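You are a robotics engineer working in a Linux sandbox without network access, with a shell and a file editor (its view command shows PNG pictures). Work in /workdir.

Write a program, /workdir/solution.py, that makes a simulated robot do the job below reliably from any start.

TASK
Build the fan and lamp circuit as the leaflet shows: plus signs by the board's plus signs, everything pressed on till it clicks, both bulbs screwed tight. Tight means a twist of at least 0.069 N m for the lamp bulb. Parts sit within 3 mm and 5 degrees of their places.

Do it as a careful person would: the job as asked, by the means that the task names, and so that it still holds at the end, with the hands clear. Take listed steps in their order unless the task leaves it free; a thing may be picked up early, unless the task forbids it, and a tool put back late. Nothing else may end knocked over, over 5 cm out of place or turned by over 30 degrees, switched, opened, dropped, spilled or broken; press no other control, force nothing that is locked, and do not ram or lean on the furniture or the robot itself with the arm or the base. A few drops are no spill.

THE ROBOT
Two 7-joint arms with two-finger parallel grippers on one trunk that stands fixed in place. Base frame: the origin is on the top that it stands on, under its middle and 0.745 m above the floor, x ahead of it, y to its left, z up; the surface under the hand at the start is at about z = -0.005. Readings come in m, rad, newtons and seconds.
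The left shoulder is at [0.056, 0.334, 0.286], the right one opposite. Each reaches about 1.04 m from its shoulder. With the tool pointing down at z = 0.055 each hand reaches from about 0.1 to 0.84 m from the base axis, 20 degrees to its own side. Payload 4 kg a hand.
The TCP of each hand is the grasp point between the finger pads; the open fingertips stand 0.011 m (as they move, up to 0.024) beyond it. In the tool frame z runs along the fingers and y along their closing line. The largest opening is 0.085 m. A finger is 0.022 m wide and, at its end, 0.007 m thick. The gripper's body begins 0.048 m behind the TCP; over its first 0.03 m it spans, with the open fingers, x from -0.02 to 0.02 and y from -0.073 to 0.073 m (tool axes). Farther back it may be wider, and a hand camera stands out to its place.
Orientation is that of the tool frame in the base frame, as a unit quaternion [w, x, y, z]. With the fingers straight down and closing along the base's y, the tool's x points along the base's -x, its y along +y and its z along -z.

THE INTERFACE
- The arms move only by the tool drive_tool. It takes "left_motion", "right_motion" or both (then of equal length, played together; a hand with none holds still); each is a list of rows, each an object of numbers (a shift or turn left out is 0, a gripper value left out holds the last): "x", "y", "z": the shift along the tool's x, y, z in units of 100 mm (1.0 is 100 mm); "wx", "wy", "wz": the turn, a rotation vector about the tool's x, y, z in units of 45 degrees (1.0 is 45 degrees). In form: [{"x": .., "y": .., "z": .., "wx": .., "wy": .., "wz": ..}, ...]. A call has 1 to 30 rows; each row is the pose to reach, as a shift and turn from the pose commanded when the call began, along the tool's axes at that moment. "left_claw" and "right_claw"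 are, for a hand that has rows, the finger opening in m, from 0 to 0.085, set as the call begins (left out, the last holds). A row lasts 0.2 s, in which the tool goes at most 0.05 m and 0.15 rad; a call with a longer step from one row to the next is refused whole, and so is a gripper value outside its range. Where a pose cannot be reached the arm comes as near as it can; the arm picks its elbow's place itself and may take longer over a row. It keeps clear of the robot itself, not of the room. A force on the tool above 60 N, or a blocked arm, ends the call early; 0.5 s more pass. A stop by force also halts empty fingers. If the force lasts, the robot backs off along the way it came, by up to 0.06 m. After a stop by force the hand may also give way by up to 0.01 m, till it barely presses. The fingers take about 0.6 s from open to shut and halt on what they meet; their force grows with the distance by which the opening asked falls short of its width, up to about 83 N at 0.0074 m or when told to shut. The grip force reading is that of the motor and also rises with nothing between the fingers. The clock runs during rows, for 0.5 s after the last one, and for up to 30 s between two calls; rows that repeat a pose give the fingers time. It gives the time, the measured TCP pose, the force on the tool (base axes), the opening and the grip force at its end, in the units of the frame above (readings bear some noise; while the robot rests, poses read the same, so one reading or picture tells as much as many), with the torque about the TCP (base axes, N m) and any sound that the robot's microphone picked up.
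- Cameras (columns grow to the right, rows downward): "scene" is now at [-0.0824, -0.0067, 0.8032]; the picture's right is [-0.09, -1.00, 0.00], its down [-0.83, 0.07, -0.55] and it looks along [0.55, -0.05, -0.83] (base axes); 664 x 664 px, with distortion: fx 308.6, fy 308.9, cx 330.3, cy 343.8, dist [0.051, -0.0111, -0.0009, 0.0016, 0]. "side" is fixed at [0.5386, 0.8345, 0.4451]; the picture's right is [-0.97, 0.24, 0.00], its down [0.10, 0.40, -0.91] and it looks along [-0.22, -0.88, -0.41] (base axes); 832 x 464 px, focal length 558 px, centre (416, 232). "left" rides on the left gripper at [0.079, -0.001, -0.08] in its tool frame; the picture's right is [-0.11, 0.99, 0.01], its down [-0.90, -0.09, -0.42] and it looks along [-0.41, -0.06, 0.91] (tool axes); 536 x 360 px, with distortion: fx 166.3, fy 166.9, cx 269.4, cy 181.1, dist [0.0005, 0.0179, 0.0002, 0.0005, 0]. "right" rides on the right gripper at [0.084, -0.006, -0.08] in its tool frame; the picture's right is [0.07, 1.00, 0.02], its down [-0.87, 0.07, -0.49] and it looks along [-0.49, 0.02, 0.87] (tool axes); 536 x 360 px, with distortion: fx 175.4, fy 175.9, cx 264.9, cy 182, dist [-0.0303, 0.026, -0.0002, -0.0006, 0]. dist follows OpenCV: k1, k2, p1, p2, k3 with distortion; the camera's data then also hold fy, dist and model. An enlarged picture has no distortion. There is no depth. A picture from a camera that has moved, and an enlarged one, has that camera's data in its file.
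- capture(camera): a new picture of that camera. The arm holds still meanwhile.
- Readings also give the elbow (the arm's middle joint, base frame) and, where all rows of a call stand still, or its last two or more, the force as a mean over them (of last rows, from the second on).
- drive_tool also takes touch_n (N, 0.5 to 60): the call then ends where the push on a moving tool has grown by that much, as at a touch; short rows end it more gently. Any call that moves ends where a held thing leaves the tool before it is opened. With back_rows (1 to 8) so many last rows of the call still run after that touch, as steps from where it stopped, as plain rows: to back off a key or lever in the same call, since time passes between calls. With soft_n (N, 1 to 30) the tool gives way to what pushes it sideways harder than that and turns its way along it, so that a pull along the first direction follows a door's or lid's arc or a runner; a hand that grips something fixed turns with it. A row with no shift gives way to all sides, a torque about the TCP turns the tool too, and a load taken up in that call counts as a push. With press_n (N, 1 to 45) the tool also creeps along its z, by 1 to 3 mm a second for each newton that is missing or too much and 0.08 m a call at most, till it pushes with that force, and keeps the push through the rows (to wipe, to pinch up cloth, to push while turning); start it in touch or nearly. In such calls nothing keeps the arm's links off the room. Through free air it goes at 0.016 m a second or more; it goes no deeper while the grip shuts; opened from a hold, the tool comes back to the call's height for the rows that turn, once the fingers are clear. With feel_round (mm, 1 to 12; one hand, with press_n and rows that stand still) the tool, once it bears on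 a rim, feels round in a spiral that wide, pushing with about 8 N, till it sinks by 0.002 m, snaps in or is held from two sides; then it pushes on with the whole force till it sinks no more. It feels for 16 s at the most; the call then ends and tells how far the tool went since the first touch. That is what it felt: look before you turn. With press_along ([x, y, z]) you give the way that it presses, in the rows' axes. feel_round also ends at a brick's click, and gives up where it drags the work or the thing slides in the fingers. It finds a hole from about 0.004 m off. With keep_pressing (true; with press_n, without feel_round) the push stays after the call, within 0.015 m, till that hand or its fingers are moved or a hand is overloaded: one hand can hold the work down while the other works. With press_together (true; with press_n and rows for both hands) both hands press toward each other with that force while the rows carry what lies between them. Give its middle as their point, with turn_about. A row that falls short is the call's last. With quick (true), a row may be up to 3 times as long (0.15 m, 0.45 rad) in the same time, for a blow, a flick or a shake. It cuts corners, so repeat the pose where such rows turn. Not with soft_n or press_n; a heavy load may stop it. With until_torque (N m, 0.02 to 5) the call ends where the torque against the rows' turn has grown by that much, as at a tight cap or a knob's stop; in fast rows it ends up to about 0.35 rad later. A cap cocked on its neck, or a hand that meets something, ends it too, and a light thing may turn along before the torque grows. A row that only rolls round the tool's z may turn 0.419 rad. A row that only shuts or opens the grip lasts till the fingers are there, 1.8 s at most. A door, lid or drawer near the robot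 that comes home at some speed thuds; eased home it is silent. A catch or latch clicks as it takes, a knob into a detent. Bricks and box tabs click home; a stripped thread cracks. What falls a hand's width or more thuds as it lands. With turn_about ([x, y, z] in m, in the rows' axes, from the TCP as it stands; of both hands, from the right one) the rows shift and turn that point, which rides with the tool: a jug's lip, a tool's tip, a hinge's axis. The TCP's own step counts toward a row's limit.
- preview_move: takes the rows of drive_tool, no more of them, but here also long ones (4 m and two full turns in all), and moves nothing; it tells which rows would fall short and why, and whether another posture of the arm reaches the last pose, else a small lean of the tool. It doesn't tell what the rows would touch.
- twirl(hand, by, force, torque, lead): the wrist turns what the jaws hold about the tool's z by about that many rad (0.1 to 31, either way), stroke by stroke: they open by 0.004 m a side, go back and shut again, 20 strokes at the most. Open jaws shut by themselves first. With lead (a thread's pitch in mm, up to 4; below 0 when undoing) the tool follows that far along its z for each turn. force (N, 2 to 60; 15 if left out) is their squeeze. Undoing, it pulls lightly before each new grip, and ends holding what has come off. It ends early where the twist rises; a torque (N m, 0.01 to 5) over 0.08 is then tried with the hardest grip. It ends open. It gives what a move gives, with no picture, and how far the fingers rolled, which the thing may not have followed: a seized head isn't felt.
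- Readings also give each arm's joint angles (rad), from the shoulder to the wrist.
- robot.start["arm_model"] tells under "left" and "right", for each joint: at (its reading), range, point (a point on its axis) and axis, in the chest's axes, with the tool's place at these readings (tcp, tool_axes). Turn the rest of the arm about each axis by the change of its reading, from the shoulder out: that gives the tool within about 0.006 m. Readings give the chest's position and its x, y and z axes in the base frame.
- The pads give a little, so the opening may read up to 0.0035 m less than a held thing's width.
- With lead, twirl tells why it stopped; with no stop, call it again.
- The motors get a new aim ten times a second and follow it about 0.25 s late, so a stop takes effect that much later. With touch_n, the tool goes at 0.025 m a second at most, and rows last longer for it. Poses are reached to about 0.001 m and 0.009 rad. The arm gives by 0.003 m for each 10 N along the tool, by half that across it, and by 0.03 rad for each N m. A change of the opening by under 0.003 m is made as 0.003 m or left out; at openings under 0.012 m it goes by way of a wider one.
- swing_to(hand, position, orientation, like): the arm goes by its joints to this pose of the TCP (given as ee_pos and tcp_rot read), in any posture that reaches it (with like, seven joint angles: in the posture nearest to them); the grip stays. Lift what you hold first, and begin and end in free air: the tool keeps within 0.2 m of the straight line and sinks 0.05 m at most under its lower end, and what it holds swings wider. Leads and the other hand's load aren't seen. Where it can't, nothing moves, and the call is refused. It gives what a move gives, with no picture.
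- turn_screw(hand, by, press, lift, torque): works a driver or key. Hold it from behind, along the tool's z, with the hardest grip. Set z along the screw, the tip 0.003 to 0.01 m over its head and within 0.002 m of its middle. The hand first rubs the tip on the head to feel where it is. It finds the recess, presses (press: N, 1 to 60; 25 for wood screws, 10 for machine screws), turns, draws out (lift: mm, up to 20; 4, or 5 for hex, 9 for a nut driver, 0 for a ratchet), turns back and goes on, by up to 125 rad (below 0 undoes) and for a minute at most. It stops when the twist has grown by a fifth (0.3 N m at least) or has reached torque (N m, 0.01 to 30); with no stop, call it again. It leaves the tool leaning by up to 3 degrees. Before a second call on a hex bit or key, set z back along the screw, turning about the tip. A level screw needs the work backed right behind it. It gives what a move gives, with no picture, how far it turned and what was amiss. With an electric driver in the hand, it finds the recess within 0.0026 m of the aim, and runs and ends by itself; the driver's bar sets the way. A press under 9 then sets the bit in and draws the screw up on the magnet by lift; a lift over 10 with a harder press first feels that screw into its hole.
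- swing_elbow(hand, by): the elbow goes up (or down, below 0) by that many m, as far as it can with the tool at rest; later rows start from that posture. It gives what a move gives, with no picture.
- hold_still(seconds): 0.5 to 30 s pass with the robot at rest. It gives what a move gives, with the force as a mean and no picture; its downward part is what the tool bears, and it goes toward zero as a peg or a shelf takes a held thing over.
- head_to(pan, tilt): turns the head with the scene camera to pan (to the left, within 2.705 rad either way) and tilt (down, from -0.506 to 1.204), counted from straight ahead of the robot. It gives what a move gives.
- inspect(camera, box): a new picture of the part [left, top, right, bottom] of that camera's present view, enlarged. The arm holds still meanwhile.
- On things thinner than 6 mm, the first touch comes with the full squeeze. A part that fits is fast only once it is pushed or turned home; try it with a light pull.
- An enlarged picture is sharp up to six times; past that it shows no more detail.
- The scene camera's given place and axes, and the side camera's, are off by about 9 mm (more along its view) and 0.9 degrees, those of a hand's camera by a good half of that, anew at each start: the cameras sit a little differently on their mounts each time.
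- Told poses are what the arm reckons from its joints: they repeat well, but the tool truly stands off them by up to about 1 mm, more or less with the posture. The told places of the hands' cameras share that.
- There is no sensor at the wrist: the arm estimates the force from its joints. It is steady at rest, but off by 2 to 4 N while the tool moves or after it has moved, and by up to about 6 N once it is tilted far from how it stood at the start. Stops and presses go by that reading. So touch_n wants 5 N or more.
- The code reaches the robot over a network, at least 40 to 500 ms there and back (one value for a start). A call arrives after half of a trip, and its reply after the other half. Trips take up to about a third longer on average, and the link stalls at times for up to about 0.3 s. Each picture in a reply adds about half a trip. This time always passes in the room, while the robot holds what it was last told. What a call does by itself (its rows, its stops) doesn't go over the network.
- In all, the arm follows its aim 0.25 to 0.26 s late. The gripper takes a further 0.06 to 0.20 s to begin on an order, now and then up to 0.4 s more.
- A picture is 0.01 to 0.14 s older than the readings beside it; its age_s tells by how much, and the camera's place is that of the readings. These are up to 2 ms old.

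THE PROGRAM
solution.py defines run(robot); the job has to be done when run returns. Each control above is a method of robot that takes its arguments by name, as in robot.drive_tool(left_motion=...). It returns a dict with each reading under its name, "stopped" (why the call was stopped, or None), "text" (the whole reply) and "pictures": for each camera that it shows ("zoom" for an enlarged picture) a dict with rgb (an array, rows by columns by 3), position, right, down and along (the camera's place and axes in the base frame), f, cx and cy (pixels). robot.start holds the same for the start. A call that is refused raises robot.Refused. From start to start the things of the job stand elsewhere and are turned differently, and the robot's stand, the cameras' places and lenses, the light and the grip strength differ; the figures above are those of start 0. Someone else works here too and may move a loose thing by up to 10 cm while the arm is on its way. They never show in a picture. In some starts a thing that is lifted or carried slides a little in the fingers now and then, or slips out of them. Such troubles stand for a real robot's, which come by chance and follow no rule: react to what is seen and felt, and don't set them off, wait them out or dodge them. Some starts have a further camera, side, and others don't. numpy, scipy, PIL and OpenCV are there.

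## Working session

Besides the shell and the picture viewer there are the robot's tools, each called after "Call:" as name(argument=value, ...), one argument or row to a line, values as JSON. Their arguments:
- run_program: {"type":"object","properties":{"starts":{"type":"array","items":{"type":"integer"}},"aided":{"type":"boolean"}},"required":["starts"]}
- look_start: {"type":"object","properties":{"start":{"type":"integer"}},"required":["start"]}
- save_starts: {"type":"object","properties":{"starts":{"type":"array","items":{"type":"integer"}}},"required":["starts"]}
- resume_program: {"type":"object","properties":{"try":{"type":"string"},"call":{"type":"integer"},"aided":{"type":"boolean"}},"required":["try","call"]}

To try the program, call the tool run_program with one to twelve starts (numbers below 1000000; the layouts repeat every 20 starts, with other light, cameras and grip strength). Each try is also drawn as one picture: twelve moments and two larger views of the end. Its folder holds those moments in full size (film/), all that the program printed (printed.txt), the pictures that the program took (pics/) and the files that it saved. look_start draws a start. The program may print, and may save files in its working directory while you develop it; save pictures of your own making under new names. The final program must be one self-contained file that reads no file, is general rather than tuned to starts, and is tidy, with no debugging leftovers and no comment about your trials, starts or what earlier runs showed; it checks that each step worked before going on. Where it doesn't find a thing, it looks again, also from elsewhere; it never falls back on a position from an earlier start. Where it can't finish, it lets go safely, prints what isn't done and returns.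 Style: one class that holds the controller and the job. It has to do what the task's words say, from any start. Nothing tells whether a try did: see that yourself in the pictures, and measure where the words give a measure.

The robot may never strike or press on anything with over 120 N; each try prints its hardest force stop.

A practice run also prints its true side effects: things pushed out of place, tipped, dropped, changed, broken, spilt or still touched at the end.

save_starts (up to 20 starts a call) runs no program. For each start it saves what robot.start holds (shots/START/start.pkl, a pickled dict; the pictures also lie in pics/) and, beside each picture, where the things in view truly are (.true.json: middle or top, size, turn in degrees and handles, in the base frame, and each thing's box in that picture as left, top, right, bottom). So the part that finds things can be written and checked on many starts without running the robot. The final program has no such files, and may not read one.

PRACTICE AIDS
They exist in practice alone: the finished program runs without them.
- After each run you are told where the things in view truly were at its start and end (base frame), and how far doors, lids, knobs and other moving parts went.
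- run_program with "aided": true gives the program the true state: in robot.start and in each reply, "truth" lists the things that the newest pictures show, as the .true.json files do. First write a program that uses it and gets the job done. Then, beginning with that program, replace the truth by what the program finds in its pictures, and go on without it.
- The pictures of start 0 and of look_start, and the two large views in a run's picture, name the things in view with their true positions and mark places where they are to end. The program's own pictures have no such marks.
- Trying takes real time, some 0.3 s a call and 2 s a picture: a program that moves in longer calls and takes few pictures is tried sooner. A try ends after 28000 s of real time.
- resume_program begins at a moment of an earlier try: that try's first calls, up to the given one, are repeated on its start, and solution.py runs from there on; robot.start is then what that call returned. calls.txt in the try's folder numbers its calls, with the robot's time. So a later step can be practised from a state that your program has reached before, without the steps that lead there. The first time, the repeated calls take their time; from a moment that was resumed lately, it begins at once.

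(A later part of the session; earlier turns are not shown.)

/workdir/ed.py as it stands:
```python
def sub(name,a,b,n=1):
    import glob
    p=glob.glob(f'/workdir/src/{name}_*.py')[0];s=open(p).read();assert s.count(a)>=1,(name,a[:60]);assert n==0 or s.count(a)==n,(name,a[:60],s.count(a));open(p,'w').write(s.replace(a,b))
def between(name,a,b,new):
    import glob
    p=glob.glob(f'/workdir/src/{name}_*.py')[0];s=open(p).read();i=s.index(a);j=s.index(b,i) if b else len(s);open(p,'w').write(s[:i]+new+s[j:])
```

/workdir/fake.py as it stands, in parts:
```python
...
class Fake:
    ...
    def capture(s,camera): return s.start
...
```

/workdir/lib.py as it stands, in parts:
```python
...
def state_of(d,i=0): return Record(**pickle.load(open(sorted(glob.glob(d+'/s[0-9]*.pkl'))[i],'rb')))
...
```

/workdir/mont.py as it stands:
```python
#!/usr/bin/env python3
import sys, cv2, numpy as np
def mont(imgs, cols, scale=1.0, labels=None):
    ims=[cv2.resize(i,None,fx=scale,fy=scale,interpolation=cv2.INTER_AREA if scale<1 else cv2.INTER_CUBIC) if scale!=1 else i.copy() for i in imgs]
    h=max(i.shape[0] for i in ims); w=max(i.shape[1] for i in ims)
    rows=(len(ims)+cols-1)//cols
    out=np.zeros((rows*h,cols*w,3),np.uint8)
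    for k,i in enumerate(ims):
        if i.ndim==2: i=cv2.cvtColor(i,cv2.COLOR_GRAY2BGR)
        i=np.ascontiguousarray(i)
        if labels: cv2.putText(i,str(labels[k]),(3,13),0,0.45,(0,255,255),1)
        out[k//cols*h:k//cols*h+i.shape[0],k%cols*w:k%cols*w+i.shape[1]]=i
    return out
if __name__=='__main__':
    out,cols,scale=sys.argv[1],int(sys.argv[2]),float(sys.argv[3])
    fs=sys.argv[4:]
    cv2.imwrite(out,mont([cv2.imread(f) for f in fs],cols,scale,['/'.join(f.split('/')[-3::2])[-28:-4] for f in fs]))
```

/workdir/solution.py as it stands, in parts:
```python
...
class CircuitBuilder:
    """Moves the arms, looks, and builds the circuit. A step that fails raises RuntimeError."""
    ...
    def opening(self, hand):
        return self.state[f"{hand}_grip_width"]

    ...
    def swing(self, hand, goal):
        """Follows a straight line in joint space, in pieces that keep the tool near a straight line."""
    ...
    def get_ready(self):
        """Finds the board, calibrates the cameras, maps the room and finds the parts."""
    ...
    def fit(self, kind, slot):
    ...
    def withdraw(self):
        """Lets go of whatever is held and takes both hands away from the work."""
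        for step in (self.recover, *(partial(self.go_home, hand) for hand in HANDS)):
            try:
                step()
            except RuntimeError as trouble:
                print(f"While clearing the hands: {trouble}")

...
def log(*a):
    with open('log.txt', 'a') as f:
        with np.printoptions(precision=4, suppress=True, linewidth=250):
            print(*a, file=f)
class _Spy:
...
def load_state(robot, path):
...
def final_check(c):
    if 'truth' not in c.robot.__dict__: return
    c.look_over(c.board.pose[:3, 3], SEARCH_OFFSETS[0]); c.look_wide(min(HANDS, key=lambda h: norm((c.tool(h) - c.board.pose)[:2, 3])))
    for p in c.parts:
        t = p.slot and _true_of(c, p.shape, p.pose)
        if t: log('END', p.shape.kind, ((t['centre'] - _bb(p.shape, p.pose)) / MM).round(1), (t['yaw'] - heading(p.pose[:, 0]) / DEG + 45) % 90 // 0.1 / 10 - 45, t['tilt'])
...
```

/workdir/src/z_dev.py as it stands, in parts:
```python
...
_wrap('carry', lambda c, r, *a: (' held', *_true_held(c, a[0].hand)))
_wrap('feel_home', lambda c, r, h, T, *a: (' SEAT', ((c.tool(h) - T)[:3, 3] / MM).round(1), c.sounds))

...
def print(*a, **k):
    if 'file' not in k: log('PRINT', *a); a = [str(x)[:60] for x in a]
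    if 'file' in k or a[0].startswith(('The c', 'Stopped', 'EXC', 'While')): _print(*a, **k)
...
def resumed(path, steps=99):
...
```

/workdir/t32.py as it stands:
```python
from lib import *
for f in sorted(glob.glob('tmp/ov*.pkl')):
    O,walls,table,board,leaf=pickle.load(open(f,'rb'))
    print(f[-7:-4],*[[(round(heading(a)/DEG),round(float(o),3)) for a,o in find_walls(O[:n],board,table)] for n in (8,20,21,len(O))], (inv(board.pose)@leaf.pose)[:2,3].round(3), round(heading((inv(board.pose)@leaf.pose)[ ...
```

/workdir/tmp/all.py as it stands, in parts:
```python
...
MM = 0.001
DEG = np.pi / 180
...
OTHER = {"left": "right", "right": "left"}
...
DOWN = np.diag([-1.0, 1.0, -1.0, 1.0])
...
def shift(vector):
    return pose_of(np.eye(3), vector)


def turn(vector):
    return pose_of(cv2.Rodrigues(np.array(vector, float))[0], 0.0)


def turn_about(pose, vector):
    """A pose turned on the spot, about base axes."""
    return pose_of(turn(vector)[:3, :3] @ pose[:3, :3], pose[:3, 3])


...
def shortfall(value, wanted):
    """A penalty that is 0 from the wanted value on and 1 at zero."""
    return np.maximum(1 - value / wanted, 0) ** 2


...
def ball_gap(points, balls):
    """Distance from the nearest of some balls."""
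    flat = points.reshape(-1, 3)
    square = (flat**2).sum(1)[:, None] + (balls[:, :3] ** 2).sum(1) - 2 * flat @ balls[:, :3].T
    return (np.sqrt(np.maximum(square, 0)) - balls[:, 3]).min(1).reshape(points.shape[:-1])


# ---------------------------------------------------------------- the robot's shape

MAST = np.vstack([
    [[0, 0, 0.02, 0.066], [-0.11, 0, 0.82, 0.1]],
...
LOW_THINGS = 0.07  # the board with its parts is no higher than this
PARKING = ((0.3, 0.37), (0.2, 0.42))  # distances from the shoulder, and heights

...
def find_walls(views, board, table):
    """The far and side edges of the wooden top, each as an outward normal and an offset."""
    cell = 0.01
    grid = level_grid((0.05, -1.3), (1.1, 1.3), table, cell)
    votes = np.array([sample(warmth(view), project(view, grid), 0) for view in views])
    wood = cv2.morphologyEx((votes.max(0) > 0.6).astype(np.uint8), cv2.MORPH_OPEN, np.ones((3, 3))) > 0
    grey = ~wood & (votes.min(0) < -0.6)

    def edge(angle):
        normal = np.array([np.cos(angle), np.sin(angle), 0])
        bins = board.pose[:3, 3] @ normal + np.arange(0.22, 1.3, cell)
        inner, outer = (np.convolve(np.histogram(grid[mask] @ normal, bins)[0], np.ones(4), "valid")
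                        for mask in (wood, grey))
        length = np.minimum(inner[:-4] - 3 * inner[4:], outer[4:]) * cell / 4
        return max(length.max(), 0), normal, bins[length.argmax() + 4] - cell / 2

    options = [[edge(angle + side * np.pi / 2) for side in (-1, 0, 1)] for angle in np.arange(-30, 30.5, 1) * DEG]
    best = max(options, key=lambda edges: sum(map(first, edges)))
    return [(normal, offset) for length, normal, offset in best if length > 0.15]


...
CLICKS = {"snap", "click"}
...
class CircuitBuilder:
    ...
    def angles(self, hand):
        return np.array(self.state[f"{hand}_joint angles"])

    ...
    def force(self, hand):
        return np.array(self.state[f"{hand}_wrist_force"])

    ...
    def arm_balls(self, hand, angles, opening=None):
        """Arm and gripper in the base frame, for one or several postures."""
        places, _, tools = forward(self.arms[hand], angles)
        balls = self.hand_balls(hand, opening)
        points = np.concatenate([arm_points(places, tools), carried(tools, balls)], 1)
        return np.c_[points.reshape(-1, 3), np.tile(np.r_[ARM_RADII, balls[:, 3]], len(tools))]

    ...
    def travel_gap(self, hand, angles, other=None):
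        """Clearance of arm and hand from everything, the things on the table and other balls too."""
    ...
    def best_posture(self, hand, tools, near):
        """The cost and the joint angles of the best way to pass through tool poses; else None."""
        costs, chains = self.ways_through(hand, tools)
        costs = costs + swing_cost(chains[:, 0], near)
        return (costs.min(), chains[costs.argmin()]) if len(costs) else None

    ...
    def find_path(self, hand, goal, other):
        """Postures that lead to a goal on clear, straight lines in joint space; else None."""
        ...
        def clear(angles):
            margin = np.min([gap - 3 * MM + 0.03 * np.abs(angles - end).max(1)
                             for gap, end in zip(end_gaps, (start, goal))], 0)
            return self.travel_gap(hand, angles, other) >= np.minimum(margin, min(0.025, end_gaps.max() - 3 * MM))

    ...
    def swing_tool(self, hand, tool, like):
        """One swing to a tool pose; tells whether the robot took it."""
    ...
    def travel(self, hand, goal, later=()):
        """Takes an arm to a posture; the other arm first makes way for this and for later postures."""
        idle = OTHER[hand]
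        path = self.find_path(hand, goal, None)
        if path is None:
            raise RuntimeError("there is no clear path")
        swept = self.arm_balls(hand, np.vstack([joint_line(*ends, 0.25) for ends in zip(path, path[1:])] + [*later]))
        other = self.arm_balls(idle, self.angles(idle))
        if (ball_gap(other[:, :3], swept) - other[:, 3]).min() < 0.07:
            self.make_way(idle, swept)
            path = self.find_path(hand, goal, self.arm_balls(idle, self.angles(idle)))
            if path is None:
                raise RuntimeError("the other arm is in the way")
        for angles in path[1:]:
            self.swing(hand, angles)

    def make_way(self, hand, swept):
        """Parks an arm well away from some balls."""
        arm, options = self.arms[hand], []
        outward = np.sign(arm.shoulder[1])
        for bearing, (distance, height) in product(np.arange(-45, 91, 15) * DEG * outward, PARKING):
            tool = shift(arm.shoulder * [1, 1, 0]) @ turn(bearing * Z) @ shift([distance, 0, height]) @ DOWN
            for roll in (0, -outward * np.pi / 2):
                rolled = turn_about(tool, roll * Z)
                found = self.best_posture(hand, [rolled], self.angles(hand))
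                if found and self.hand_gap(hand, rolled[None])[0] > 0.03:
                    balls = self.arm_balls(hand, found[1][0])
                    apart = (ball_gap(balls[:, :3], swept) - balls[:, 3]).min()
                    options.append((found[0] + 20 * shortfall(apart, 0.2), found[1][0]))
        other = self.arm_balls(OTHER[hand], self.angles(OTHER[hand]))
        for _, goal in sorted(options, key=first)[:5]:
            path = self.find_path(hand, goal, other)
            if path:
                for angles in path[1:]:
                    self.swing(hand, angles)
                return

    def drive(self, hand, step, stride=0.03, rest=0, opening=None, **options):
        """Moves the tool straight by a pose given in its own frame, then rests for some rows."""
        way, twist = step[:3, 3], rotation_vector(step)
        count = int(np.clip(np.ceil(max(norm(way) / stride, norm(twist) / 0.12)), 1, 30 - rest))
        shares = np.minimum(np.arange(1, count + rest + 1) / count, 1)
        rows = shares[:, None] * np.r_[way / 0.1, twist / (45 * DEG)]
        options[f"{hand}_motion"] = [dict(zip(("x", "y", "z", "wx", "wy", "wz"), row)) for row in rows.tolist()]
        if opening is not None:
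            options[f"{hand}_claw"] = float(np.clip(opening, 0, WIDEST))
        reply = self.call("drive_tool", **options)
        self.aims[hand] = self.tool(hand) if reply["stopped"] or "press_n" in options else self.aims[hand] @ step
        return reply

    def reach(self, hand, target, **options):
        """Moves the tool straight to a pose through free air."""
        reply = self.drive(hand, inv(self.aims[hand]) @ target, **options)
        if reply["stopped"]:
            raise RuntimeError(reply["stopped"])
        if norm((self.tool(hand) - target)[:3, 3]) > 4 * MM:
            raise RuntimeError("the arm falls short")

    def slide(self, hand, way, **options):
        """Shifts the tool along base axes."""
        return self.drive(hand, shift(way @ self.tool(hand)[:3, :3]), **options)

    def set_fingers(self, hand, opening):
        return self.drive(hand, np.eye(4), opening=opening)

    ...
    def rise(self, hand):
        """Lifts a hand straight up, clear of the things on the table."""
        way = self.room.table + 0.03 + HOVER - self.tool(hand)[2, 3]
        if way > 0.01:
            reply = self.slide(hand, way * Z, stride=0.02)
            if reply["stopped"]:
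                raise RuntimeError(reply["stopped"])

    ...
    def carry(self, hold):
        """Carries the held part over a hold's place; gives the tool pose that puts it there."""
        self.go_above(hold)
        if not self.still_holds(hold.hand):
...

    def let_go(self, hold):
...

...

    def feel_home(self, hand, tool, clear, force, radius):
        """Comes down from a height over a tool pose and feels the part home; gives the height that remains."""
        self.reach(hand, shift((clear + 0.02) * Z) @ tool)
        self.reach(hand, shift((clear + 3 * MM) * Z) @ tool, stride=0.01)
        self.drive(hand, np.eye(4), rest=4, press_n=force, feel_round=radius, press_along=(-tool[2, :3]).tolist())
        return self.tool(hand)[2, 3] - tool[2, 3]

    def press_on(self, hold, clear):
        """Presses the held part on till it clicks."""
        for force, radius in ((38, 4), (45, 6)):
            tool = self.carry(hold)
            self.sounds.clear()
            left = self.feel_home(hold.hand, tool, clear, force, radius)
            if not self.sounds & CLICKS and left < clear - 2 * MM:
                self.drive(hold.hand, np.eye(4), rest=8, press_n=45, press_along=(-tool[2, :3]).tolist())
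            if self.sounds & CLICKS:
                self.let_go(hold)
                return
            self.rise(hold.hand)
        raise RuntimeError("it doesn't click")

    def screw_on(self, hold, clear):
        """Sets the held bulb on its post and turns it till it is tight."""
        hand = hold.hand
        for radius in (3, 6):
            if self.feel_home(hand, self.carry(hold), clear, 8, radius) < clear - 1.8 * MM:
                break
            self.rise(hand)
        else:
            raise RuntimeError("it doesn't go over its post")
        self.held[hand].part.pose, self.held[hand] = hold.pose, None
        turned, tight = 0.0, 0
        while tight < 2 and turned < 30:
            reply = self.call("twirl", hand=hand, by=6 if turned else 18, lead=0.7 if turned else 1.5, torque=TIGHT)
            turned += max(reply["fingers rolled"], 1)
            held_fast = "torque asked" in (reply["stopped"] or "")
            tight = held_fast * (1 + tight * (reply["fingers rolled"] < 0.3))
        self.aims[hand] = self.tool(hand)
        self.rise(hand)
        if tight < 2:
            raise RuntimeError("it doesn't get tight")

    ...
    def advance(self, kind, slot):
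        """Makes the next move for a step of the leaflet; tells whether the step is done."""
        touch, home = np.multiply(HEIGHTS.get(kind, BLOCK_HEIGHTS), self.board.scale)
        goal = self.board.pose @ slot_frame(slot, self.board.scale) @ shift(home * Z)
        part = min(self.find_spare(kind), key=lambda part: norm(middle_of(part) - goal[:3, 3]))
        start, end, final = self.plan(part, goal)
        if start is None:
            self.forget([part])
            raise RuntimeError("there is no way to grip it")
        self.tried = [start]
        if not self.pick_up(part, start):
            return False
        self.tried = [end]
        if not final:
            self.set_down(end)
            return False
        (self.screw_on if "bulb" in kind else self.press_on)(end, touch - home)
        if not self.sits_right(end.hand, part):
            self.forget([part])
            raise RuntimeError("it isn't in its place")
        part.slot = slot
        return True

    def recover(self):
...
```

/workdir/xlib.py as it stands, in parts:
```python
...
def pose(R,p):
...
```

```bash
cd /workdir && export OMP_NUM_THREADS=1 && cp -r src src_022 && python - <<'E'
from ed import *
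sub('c','key=lambda edges: sum(map(first, edges)))','key=lambda edges: sum(length**2 for length, _, _ in edges))')
sub('a','''

# ---------------------------------------------------------------- the robot's shape''','''

def balls_apart(balls, others):
    return (ball_gap(balls[:, :3], others) - balls[:, 3]).min()


# ---------------------------------------------------------------- the robot's shape''')
sub('a','PARKING = ((0.3, 0.37), (0.2, 0.42))','PARKING = ((0.3, 0.37), (0.2, 0.42), (0.2, 0.6))')
between('m','        other = self.arm_balls(idle, self.angles(idle))\n','        for angles in path[1:]:','''        if balls_apart(self.arm_balls(idle, self.angles(idle)), swept) < 0.07:
            self.make_way(idle, swept)
            other = self.arm_balls(idle, self.angles(idle))
            path = self.find_path(hand, goal, other)
            if path is None or balls_apart(self.arm_balls(hand, [goal, *later]), other) < 0.015:
                raise RuntimeError("the other arm is in the way")
''')
between('m','        arm, options = self.arms[hand], []','        for _, goal in sorted(options','''        arm, options = self.arms[hand], []
        outward, other = np.sign(arm.shoulder[1]), self.arm_balls(OTHER[hand], self.angles(OTHER[hand]))
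        for bearing, (distance, height) in product(np.arange(-45, 91, 15) * DEG * outward, PARKING):
            tool = shift(arm.shoulder * [1, 1, 0]) @ turn(bearing * Z) @ shift([distance, 0, height]) @ DOWN
            for roll in (0, -outward * np.pi / 2):
                rolled = turn_about(tool, roll * Z)
                found = self.best_posture(hand, [rolled], self.angles(hand))
                if found and self.travel_gap(hand, found[1], other)[0] > 0.015:
                    apart = balls_apart(self.arm_balls(hand, found[1]), swept)
                    options.append((found[0] + 2 * height + 20 * shortfall(apart, 0.2), found[1][0]))
''')
sub('m','''        self.aims[hand] = self.tool(hand) if reply["stopped"] or "press_n" in options else self.aims[hand] @ step
''','''        self.aims[hand] = self.tool(hand) if reply["stopped"] else self.aims[hand] @ step
''')
sub('m','''    def set_fingers(''','''    def press_down(self, hand, force, **options):
        """Pushes straight down with a force. Afterwards the arm aims at where it stands, so that no strain is left."""
        along = (-self.tool(hand)[2, :3]).tolist()
        reply = self.drive(hand, np.eye(4), rest=10, press_n=force, press_along=along, **options)
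        if not (reply["stopped"] or self.swing_tool(hand, self.tool(hand), self.angles(hand))):
            self.drive(hand, np.eye(4), rest=10, press_n=2, press_along=along)
        self.aims[hand] = self.tool(hand)

    def set_fingers(''')
between('p','    def feel_home(','    def screw_on(','''    def feel_home(self, hand, tool, clear, force, radius):
        """Lowers the held part toward a tool pose, and feels round if it bears at the height at which it is clear.

        Tells whether it has sunk below that height.
        """
        def sunk():
            return (self.tool(hand) - tool)[2, 3] < clear - 3 * MM

        self.reach(hand, shift((clear + 0.02) * Z) @ tool)
        self.reach(hand, shift((clear + 3 * MM) * Z) @ tool, stride=0.01)
        self.slide(hand, -(clear + 0.01) * Z, stride=2 * MM, touch_n=6)
        if sunk():
            return True
        touch = self.tool(hand)[2, 3]
        self.press_down(hand, force, feel_round=radius)
        return sunk() or self.tool(hand)[2, 3] < touch - 2 * MM

    def press_on(self, hold, clear):
        """Presses the held part on till it clicks."""
        for radius in (4, 6):
            tool = self.carry(hold)
            self.sounds.clear()
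            self.feel_home(hold.hand, tool, clear, 38, radius)
            for yielding in ({"soft_n": 4}, {}):
                if not self.sounds & CLICKS:
                    self.press_down(hold.hand, 45, **yielding)
            if self.sounds & CLICKS:
                self.let_go(hold)
                return
            self.rise(hold.hand)
        raise RuntimeError("it doesn't click")

''')
sub('p','if self.feel_home(hand, self.carry(hold), clear, 8, radius) < clear - 1.8 * MM:','if self.feel_home(hand, self.carry(hold), clear, 8, radius):')
E
python t32.py | cut -c1-150 | grep -E "^1(23|31|37|38|39)"; for d in runs/02[02]_*; do grep -v " picture " $d/log.txt | grep -A1 "press_n=8" | sed -E 's/.*first touch: (\[[^]]*\]).*/\1/; s/\{.*//; s/set.*//' | tr '\n' ' '; python - <<E
from lib import *
print(round(state_of('$d').board.scale*9000,1))
E
done
```

```text
123 [(-96, 0.438), (-6, 0.737)] [(-96, 0.438), (-6, 0.737), (84, 1.352)] [(-96, 0.438), (-6, 0.737), (84, 1.352)] [(-96, 0.438), (-6, 0.737), (84, 1.3
131 [(-93, 0.893), (-3, 0.718)] [(-93, 0.893), (-3, 0.718)] [(-94, 0.887), (-4, 0.714)] [(-94, 0.887), (-4, 0.714)] [-0.015  0.148] 2 402
137 [(-92, 0.917), (-2, 0.647)] [(-91, 0.922), (-1, 0.661)] [(-91, 0.922), (-1, 0.661)] [(-91, 0.922), (-1, 0.661)] [-0.014  0.163] 2 445
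138 [(-95, 0.485), (-5, 0.707)] [(-95, 0.485), (-5, 0.707)] [(-95, 0.485), (-5, 0.707)] [(-94, 0.491), (-4, 0.718), (86, 1.309)] [0.018 0.124] 6 470
139 [(-94, 0.545), (-4, 0.723)] [(-94, 0.545), (-4, 0.723)] [(-94, 0.545), (-4, 0.723)] [(-94, 0.545), (-4, 0.723)] [-0.014  0.179] -1 441
[0.0002, 0.0002, 0.0]  SEAT [ 0.9 -0.2  6. ]  -- [-0.0001, 0.0001, -0.0002]  SEAT [-0.4 -0.4  5.5]  9.4
[-0.0026, -0.0004, -0.0039]  SEAT [-2.2 -0.4  2.7]  -- [-0.0001, 0.0002, 0.0]  SEAT [1.3 0.6 5.7]  9.6
[-0.0016, 0.0003, -0.0033]  SEAT [-1.2  0.1  5.1]  -- [-0.0002, 0.0002, 0.0]  SEAT [-0.3  0.6  4.9]  8.5
9.1
9.1
9.0
8.6
[-0.0003, -0.0003, 0.0]  SEAT [-0.2 -0.4  4.5]  -- [-0.0005, 0.0001, 0.0]  SEAT [-0.3 -0.1  4.5]  9.7
[-0.0002, -0.0002, -0.0001]  SEAT [-0.6 -0.5  5. ]  -- [-0.0003, -0.0003, -0.0002]  SEAT [-1.   0.3  4.9]  8.5
9.2
[-0.0001, 0.0002, 0.0002]  SEAT [-0.5  0.7  5.9]  -- [0.0, 0.0003, 0.0]  SEAT [0.8 0.3 6.1]  9.7
[-0.0022, -0.0017, -0.0044]  SEAT [-2.  -1.6  5.1]  -- [0.0, 0.0002, -0.0001]  SEAT [1.7 0.1 5. ]  9.7
[-0.0007, -0.0009, -0.0038]  SEAT [-0.4 -0.8  4.5]  -- [0.0005, -0.0005, 0.0003]  SEAT [ 0.7 -1.2  4.6]  8.8
[-0.0003, 0.0004, 0.0]  SEAT [0.7 1.  4.8]  -- [-0.0017, 0.0011, -0.0037]  SEAT [-1.4  1.3  4.8]  8.3
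[-0.0024, -0.001, -0.0042]  SEAT [-1.8 -0.   4.2]  -- [-0.0002, -0.0002, -0.0002]  SEAT [1.  0.7 4.1]  8.4
[-0.0015, -0.0005, -0.005]  SEAT [-1.1  0.1  4.1]  -- [-0.0004, 0.0009, 0.0001]  SEAT [-0.4  0.8  4.1]  9.1
[0.0, -0.0002, 0.0001]  SEAT [-0.3  0.6  5.3]  -- [-0.0003, -0.0001, 0.0001]  SEAT [-1.   0.2  5.5]  8.8
[-0.0002, 0.0002, 0.0001]  SEAT [-0.4  0.2  4.7]  -- [0.0004, 0.0, 0.0]  SEAT [ 0.5 -0.2  4.5]  8.8
[-0.0006, -0.0002, -0.0037]  SEAT [-0.6 -0.2  4.2]  -- [-0.0007, 0.0001, -0.0036]  SEAT [-0.7 -0.6  3.7]  8.5
[-0.0004, 0.0003, -0.0036]  SEAT [-0.5  0.4  3.9]  -- [-0.0003, 0.0003, -0.0001]  SEAT [0.4 0.4 3.7]  8.5
```

```bash
cd /workdir && export OMP_NUM_THREADS=1 && python - <<'E'
from ed import *
between('p','    def feel_home(','    def press_on(','''    def feel_home(self, hand, tool, clear, force, radius):
        """Comes down from a height over a tool pose, and feels round if the part bears early; gives the height left."""
        self.reach(hand, shift((clear + 0.02) * Z) @ tool)
        self.reach(hand, shift((clear + 3 * MM) * Z) @ tool, stride=0.01)
        self.slide(hand, -(clear + 0.012) * Z, stride=2 * MM, touch_n=6)
        if (self.tool(hand) - tool)[2, 3] > clear / 3:
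            self.press_down(hand, force, feel_round=radius)
        return (self.tool(hand) - tool)[2, 3]

''')
sub('p','if self.feel_home(hand, self.carry(hold), clear, 8, radius):','if self.feel_home(hand, self.carry(hold), clear, 8, radius) < clear - 1.8 * MM:')
sub('p','''            raise RuntimeError("it isn't in its place")
''','''            raise RuntimeError("it isn't in its place")
        if "pop" in self.sounds:
            raise RuntimeError("it has come loose again")
''')
sub('p','''        hand = hold.hand
        for radius in (3, 6):''','''        hand = hold.hand
        self.sounds.clear()
        for radius in (3, 6):''')
sub('z',"((c.tool(h) - T)[:3, 3] / MM).round(1), c.sounds))","((c.tool(h) - T)[:3, 3] / MM).round(1), *(c.sounds - {'heard'})))")
E
ls runs/022_start135/s*.pkl runs/022_start131/s*.pkl | xargs -n1 basename | tr '\n' ' '; cat >> x9.py <<'E'
E
cat > x10.py <<'E'

_r = resumed('/workdir/runs/022_start135/sSSSS.pkl')
def run(robot):
    _r(robot)
    for pan in (-2.4, -1.2, 0, 1.2, 2.4):
        robot.head_to(pan=pan, tilt=0.0)
        cv2.imwrite('up%+.1f.png' % pan, robot.capture(camera='scene')['pictures']['scene']['rgb'][..., ::-1])
E
grep -n "SAVED\|PLAN" runs/022_start135/log.txt | sed -n 1,30p | cut -c1-150
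```

```text
s0135.pkl s0153.pkl s0188.pkl s0208.pkl s0226.pkl s0245.pkl s0264.pkl s0282.pkl s0314.pkl s0345.pkl s0364.pkl s0381.pkl s0412.pkl s0459.pkl s0509.pkl s0525.pkl s0542.pkl s0143.pkl s0159.pkl s0177.pkl s0196.pkl s0217.pkl s0234.pkl s0251.pkl s0296.pkl s0314.pkl s0347.pkl s0365.pkl s0382.pkl s0434.pkl s0468.pkl s0503.pkl s0519.pkl s0539.pkl 143:SAVED 143 cpu 39
144:PLAN bridge left lean 0 play 16 at [0.415 0.318] -> left lean 0 play 16 at [0.395 0.124] w 20.4 True
167:SAVED 159 cpu 41
168:PLAN bridge left lean 0 play 16 at [ 0.294 -0.14 ] -> left lean 0 play 16 at [0.402 0.022] w 20.4 True
193:SAVED 177 cpu 43
194:PLAN bridge left lean 0 play 16 at [0.537 0.424] -> left lean 0 play 16 at [0.256 0.063] w 20.4 True
220:SAVED 196 cpu 44
221:PLAN diode left lean 20 play 16 at [0.277 0.462] -> left lean 20 play 16 at [0.249 0.172] w 20.4 True
249:SAVED 217 cpu 51
250:PLAN fuse right lean 0 play 16 at [ 0.404 -0.301] -> right lean 0 play 16 at [0.391 0.181] w 20.4 True
274:SAVED 234 cpu 54
275:PLAN resistor right lean 10 play 16 at [0.171 0.231] -> right lean 10 play 16 at [0.295 0.145] w 20.4 True
299:SAVED 251 cpu 56
300:PLAN resistor left lean 10 play 16 at [ 0.21  -0.297] -> left lean 10 play 16 at [0.299 0.094] w 20.4 True
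311:PLAN resistor left lean -10 play 16 at [ 0.21  -0.297] -> left lean -10 play 16 at [0.299 0.094] w 20.4 True
323:PLAN resistor left lean -10 play 16 at [ 0.21  -0.297] -> left lean -10 play 16 at [0.299 0.094] w 20.4 True
334:PLAN resistor left lean -30 play 16 at [ 0.21  -0.297] -> left lean -30 play 16 at [0.299 0.094] w 20.4 True
345:PLAN resistor left lean 10 play 16 at [ 0.21  -0.297] -> left lean 10 play 16 at [0.299 0.094] w 20.4 True
364:PLAN resistor left lean 30 play 16 at [ 0.21  -0.297] -> left lean 30 play 16 at [0.299 0.094] w 20.4 True
378:PLAN resistor right lean 20 play 16 at [ 0.21  -0.297] -> right lean 20 play 16 at [0.299 0.094] w 20.4 True
388:PLAN resistor right lean -20 play 16 at [ 0.21  -0.297] -> right lean -20 play 16 at [0.299 0.094] w 20.4 True
415:SAVED 296 cpu 61
416:PLAN buzzer right lean 10 play 16 at [0.324 0.342] -> right lean 10 play 16 at [ 0.36  -0.007] w 20.4 True
441:SAVED 314 cpu 63
442:PLAN capacitor right lean -35 play 16 at [ 0.282 -0.251] -> right lean 55 play 16 at [ 0.4  -0.18] w 44.6 False
462:PLAN capacitor right lean 0 play 16 at [ 0.4  -0.18] -> right lean 0 play 16 at [ 0.306 -0.011] w 20.4 True
487:SAVED 347 cpu 68
488:PLAN red lamp left lean 0 play 16 at [ 0.133 -0.095] -> left lean 0 play 16 at [0.349 0.148] w 20.4 True
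513:SAVED 365 cpu 71
514:PLAN green lamp left lean -20 play 16 at [0.259 0.376] -> left lean -20 play 16 at [0.353 0.098] w 20.4 True
```

```bash
cd /workdir && (cat src/*.py; sed 's/SSSS/0251/' x10.py) > solution.py
```

```text
(no output)
```

Call:
resume_program(
  try="022_start135",
  call=251,
  aided=true,
)

```text
start 135: the program crashed; ended at 1245 s after 286 calls; force stops 0; side effects: none; picture: runs/024_start135/film.png
truly, at the start (base frame, m): bridge block middle [0.294, -0.141, -0.001], turned 168.0 degrees; bridge block middle [0.537, 0.424, -0.001], turned -94.0 degrees; bridge block middle [0.415, 0.318, -0.001], turned 149.0 degrees; fuse block middle [0.404, -0.301, 0.002], turned -88.0 degrees; diode block middle [0.277, 0.462, 0.002], turned -66.0 degrees; resistor block middle [0.171, 0.231, 0.002], turned 149.0 degrees; resistor block middle [0.21, -0.297, 0.002], turned 98.0 degrees; capacitor block middle [0.289, -0.238, 0.002], turned 60.0 degrees; buzzer block middle [0.324, 0.342, 0.004], turned 96.0 degrees; lamp block middle [0.133, -0.095, 0.003], turned 25.0 degrees; lamp block middle [0.259, 0.376, 0.003], turned -63.0 degrees; motor block middle [0.225, 0.316, 0.002], turned 129.0 degrees; lamp bulb middle [0.564, -0.148, 0.001], turned -34.0 degrees; lamp bulb middle [0.374, 0.413, 0.001], turned -49.0 degrees; fan middle [0.454, -0.048, 0.003], turned 87.0 degrees; power pack middle [0.538, -0.224, 0.006], turned -68.0 degrees
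truly, at the end (base frame, m): bridge block middle [0.402, 0.022, 0.013], turned -86.0 degrees; bridge block middle [0.256, 0.063, 0.013], turned -86.0 degrees; bridge block middle [0.395, 0.124, 0.012], turned 94.0 degrees; fuse block middle [0.391, 0.181, 0.015], turned -86.0 degrees; diode block middle [0.249, 0.171, 0.015], turned -86.0 degrees; resistor block middle [0.295, 0.144, 0.015], turned 94.0 degrees; resistor block middle [0.299, 0.094, 0.015], turned -87.0 degrees; capacitor block middle [0.306, -0.011, 0.02], turned 94.0 degrees; buzzer block middle [0.36, -0.007, 0.017], turned 94.0 degrees; lamp block middle [0.349, 0.148, 0.017], turned 94.0 degrees; lamp block middle [0.353, 0.098, 0.017], turned -86.0 degrees; motor block middle [0.329, 0.041, 0.029], turned -86.0 degrees; lamp bulb middle [0.349, 0.148, 0.034], turned 170.0 degrees; lamp bulb middle [0.353, 0.098, 0.034], turned -161.0 degrees; fan middle [0.332, 0.046, 0.055], turned 63.0 degrees; power pack middle [0.318, 0.208, 0.019], turned -86.0 degrees
The circuit is built.
Traceback (most recent call last):
  File "solution.py", line 2132, in run
    robot.head_to(pan=pan, tilt=0.0)
    ~~~~~~~~~~~~~^^^^^^^^^^^^^^^^^^^
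Refused: no such method
```

```bash
cd /workdir && grep -v " picture " runs/024_*/log.txt | grep -E "PLAN|PRINT|REFUS|press_n|touch_n=6|SEAT|Error|Trace" | sed -E 's/stopped in row [0-9]+ \((left|right) hand\): //; s/the (left|right) tool went since the first touch/went/; s/d=\[[^]]*\] //; s/it sank and bears again, or is held from two sides/sank/; s/ play 16//g; s/ w=.* g=[0-9.]*//' | cut -c1-200; cd runs/024_*; python -c "
import cv2,glob,numpy as np
cv2.imwrite('/workdir/tmp/a.png',np.hstack([cv2.resize(cv2.imread('up%+.1f.png'%p),(300,300)) for p in (2.4,1.2,0,-1.2,-2.4)]))"
```

```text
PLAN resistor left lean 10 at [ 0.21  -0.297] -> left lean 10 at [0.299 0.094] w 20.4 True
PRINT resistor: the other arm is in the way; trying again
PLAN resistor left lean -10 at [ 0.21  -0.297] -> left lean -10 at [0.299 0.094] w 20.4 True
PRINT resistor: the other arm is in the way; trying again
PLAN resistor right lean 20 at [ 0.21  -0.297] -> right lean 20 at [0.299 0.094] w 20.4 True
  #267 t=501.4 drive R touch_n=6 n=11 p=[0.2945,0.094,0.0407] F=[1.2,-0.2,1.5] STOP touch
  #268 t=509.4 drive R press_n=38 feel_round=4 n=11 p=[0.2939,0.0936,0.0336] F=[0.3,-2.0,1.5] STOP sank | went: [-0.0007, -0.0003, -0.0012] / heard: snap
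 SEAT [-0.6 -0.2 -0.1] snap
PLAN buzzer right lean 10 at [0.324 0.342] -> right lean 10 at [ 0.36  -0.007] w 20.4 True
  #284 t=535.5 drive R touch_n=6 n=11 p=[0.3577,-0.0073,0.0352] F=[0.3,-1.6,2.7] STOP touch
 SEAT [ 0.2 -0.1  1.7]
  #285 t=538.4 drive R press_n=45 soft_n=4 n=11 p=[0.3573,-0.0075,0.0335] F=[-2.3,-3.3,46.0] | heard: snap
PLAN capacitor right lean -35 at [ 0.282 -0.251] -> right lean 55 at [ 0.4  -0.18] w 44.6 False
PLAN capacitor right lean 0 at [ 0.4  -0.18] -> right lean 0 at [ 0.306 -0.011] w 20.4 True
  #319 t=601.3 drive R touch_n=6 n=11 p=[0.3057,-0.0107,0.0387] F=[0.1,-1.3,0.3] STOP touch
  #320 t=607.3 drive R press_n=38 feel_round=4 n=11 p=[0.3058,-0.0111,0.0319] F=[0.1,-2.6,2.1] STOP sank | went: [0.0, -0.0004, -0.0047] / heard: snap
 SEAT [-0.1 -0.4 -0. ] snap
PLAN red lamp left lean 0 at [ 0.133 -0.095] -> left lean 0 at [0.349 0.148] w 20.4 True
  #338 t=640.6 drive L touch_n=6 n=11 p=[0.3494,0.148,0.0399] F=[-2.3,2.1,0.5] STOP touch
  #339 t=643.9 drive L press_n=38 feel_round=4 n=11 p=[0.3488,0.1481,0.0326] F=[-1.2,2.7,1.1] STOP sank | went: [-0.0003, 0.0001, -0.0071] / heard: snap
 SEAT [-0.5 -0.2  0.3] snap
PLAN green lamp left lean -20 at [0.259 0.376] -> left lean -20 at [0.353 0.098] w 20.4 True
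  #356 t=667.5 drive L touch_n=6 n=11 p=[0.3568,0.0979,0.0415] F=[-0.2,2.4,0.2] STOP touch
  #357 t=671.6 drive L press_n=38 feel_round=4 n=11 p=[0.3567,0.0981,0.034] F=[-2.0,2.0,0.9] STOP sank | went: [-0.0004, 0.0002, -0.0073] / heard: snap
 SEAT [-0.9  0.  -0.3] snap
PLAN motor right lean -15 at [0.241 0.297] -> right lean -15 at [0.153 0.12 ] w 44.6 False
#373 swing_to right REFUSED it found no way there; nothing moved [-1.244, -0.541, -2.122, 1.382, -0.471, 1.33, -0.812] [ 0.337  0.507 -1.371  1.655  0.68   1.299  0.372]
#374 swing_to right REFUSED it found no way there; nothing moved [-0.405, -0.035, -1.679, 1.517, 0.086, 1.314, -0.204] [ 0.88   0.868 -1.113  1.749  1.076  1.288  0.779]
#374 swing_to right REFUSED it found no way there; nothing moved [-0.405, -0.035, -1.679, 1.517, 0.086, 1.314, -0.204] [ 0.238  0.442 -1.418  1.638  0.608  1.301  0.298]
PLAN motor right lean -30 at [0.153 0.12 ] -> right lean 60 at [0.14 0.14] w 44.6 False
PLAN motor right lean 0 at [0.14 0.14] -> right lean 0 at [0.329 0.042] w 20.4 True
  #406 t=774.0 drive R touch_n=6 n=11 p=[0.3289,0.0418,0.0383] F=[0.3,-0.9,2.4] STOP touch
  #407 t=781.4 drive R press_n=38 feel_round=4 n=11 p=[0.3289,0.0416,0.0314] F=[-0.5,-1.2,3.6] STOP sank | went: [0.0001, -0.0002, -0.0048] / heard: snap
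 SEAT [ 0.3 -0.  -0.2] snap
PLAN red bulb right lean -38 at [ 0.568 -0.133] -> right lean 60 at [ 0.38 -0.22] w 20.6 False
PLAN red bulb right lean 0 at [ 0.38 -0.22] -> right lean 0 at [0.349 0.148] w 20.6 True
  #441 t=840.6 drive R touch_n=6 n=11 p=[0.351,0.1482,0.0552] F=[-0.4,-1.0,2.3] STOP touch
  #442 t=850.1 drive R press_n=8 feel_round=3 n=11 p=[0.348,0.1482,0.0511] F=[0.0,-1.3,0.9] STOP sank | went: [-0.003, -0.0002, -0.0042]
 SEAT [-2.2 -0.2  4. ]
PLAN green bulb right lean -43 at [0.381 0.425] -> right lean 55 at [0.42 0.44] w 20.6 False
#458 swing_to right REFUSED it found no way there; nothing moved [0.913, 1.004, -0.621, 1.286, -1.721, -0.52, -1.18] [ 0.872  1.084 -0.606  1.325 -1.025 -0.469  1.356]
PLAN green bulb left lean 0 at [0.42 0.44] -> left lean 0 at [0.353 0.098] w 20.6 True
  #477 t=1022.3 drive L touch_n=6 n=11 p=[0.3528,0.0979,0.0552] F=[-0.3,1.4,0.1] STOP touch
  #478 t=1030.2 drive L press_n=8 feel_round=3 n=11 p=[0.3538,0.0986,0.0509] F=[-2.1,3.6,3.1] STOP sank | went: [0.001, 0.0009, -0.004]
 SEAT [1.1 1.  4.1]
PLAN fan left lean 0 at [ 0.454 -0.053] -> left lean 0 at [0.329 0.042] w 14.1 True
  #496 t=1159.6 drive L touch_n=6 n=11 p=[0.3297,0.0414,0.0883] F=[-1.6,1.8,0.8] STOP touch
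  #497 t=1176.3 drive L press_n=38 feel_round=4 n=11 p=[0.3294,0.0426,0.0784] F=[-2.9,2.8,0.9] STOP sank | went: [0.0002, 0.0012, -0.01] / heard: snap
 SEAT [-0.1  0.7 -1. ] snap
PLAN power pack right lean 0 at [ 0.539 -0.224] -> right lean 0 at [0.318 0.208] w 31.9 True
  #516 t=1213.0 drive R touch_n=6 n=11 p=[0.3181,0.2082,0.0325] F=[-0.1,-1.3,1.4] STOP touch
 SEAT [-0.3 -0.1  1.5]
  #517 t=1215.8 drive R press_n=45 soft_n=4 n=11 p=[0.3179,0.208,0.0311] F=[-1.7,-4.8,43.8] | heard: snap
PRINT The circuit is built.[ WARN:0@0.008] global loadsave.cpp:275 findDecoder imread_('up+2.4.png'): can't open/read file: check file path/integrity
Traceback (most recent call last):
  File "<string>", line 3, in <module>
    cv2.imwrite('/workdir/tmp/a.png',np.hstack([cv2.resize(cv2.imread('up%+.1f.png'%p),(300,300)) for p in (2.4,1.2,0,-1.2,-2.4)]))
                                                ~~~~~~~~~~^^^^^^^^^^^^^^^^^^^^^^^^^^^^^^^^^^^^^^^
cv2.error: OpenCV(4.12.0) /io/opencv/modules/imgproc/src/resize.cpp:4208: error: (-215:Assertion failed) !ssize.empty() in function 'resize'
```

View /workdir/tmp/a.png

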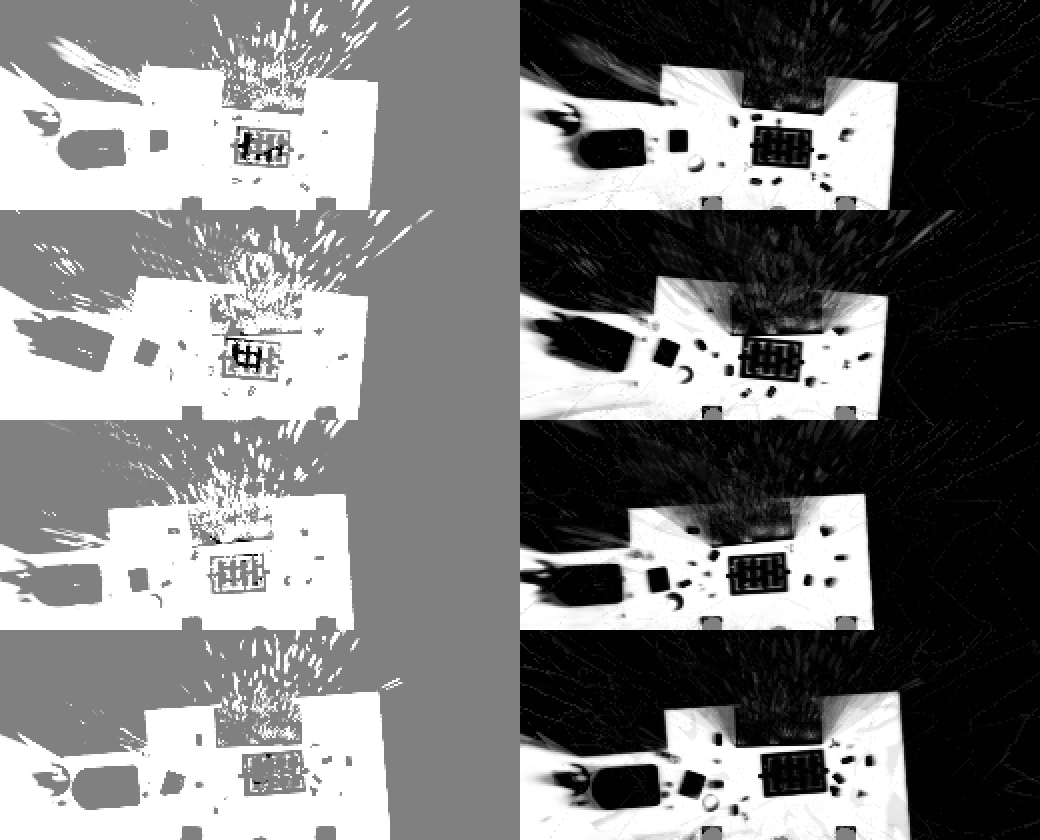

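```bash
cd /workdir && cat > x11.py <<'E'

# stress test: parts are let go on the way
def _stress(robot, path=None, p=0.45):
    try:
        if path: c = load_state(robot, path)
        else: c = CircuitBuilder(_Spy(robot)); c.get_ready()
        R = np.random.default_rng(int(abs(c.board.pose[0, 3]) * 1e6) % 1000 + len(c.to_do)); todo = [None]; swing = CircuitBuilder.swing
        def dropping(s, hand, goal):
            if s.held[hand] and todo[0] and R.random() < 0.75:
                todo[0] = None
                swing(s, hand, s.angles(hand) + R.uniform(0.1, 1) * (goal - s.angles(hand)))
                s.set_fingers(hand, s.opening(hand) + .012); s.set_fingers(hand, 0)
                raise RuntimeError('DROPPED at %s' % s.tool(hand)[:3, 3].round(2))
            swing(s, hand, goal)
        CircuitBuilder.swing = dropping
        while c.to_do:
            k = c.to_do[0][0]
            todo[0] = R.random() < p * (0.3 if k in ('bridge', 'resistor') else 1)
            try: c.fit(*c.to_do[0])
            except (RuntimeError, LookupError) as e: print('Stopped ' + str(e))
            c.to_do.pop(0)
        c.withdraw(); final_check(c)
    except Exception: log(_tb.format_exc()); print('EXC')
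run = _stress
E
cat src/*.py x11.py > solution.py; df -h /workdir | tail -1; du -sh runs
```

```text
/dev/vda        252G  7.5G   74G  10% /
5.4G	runs
```

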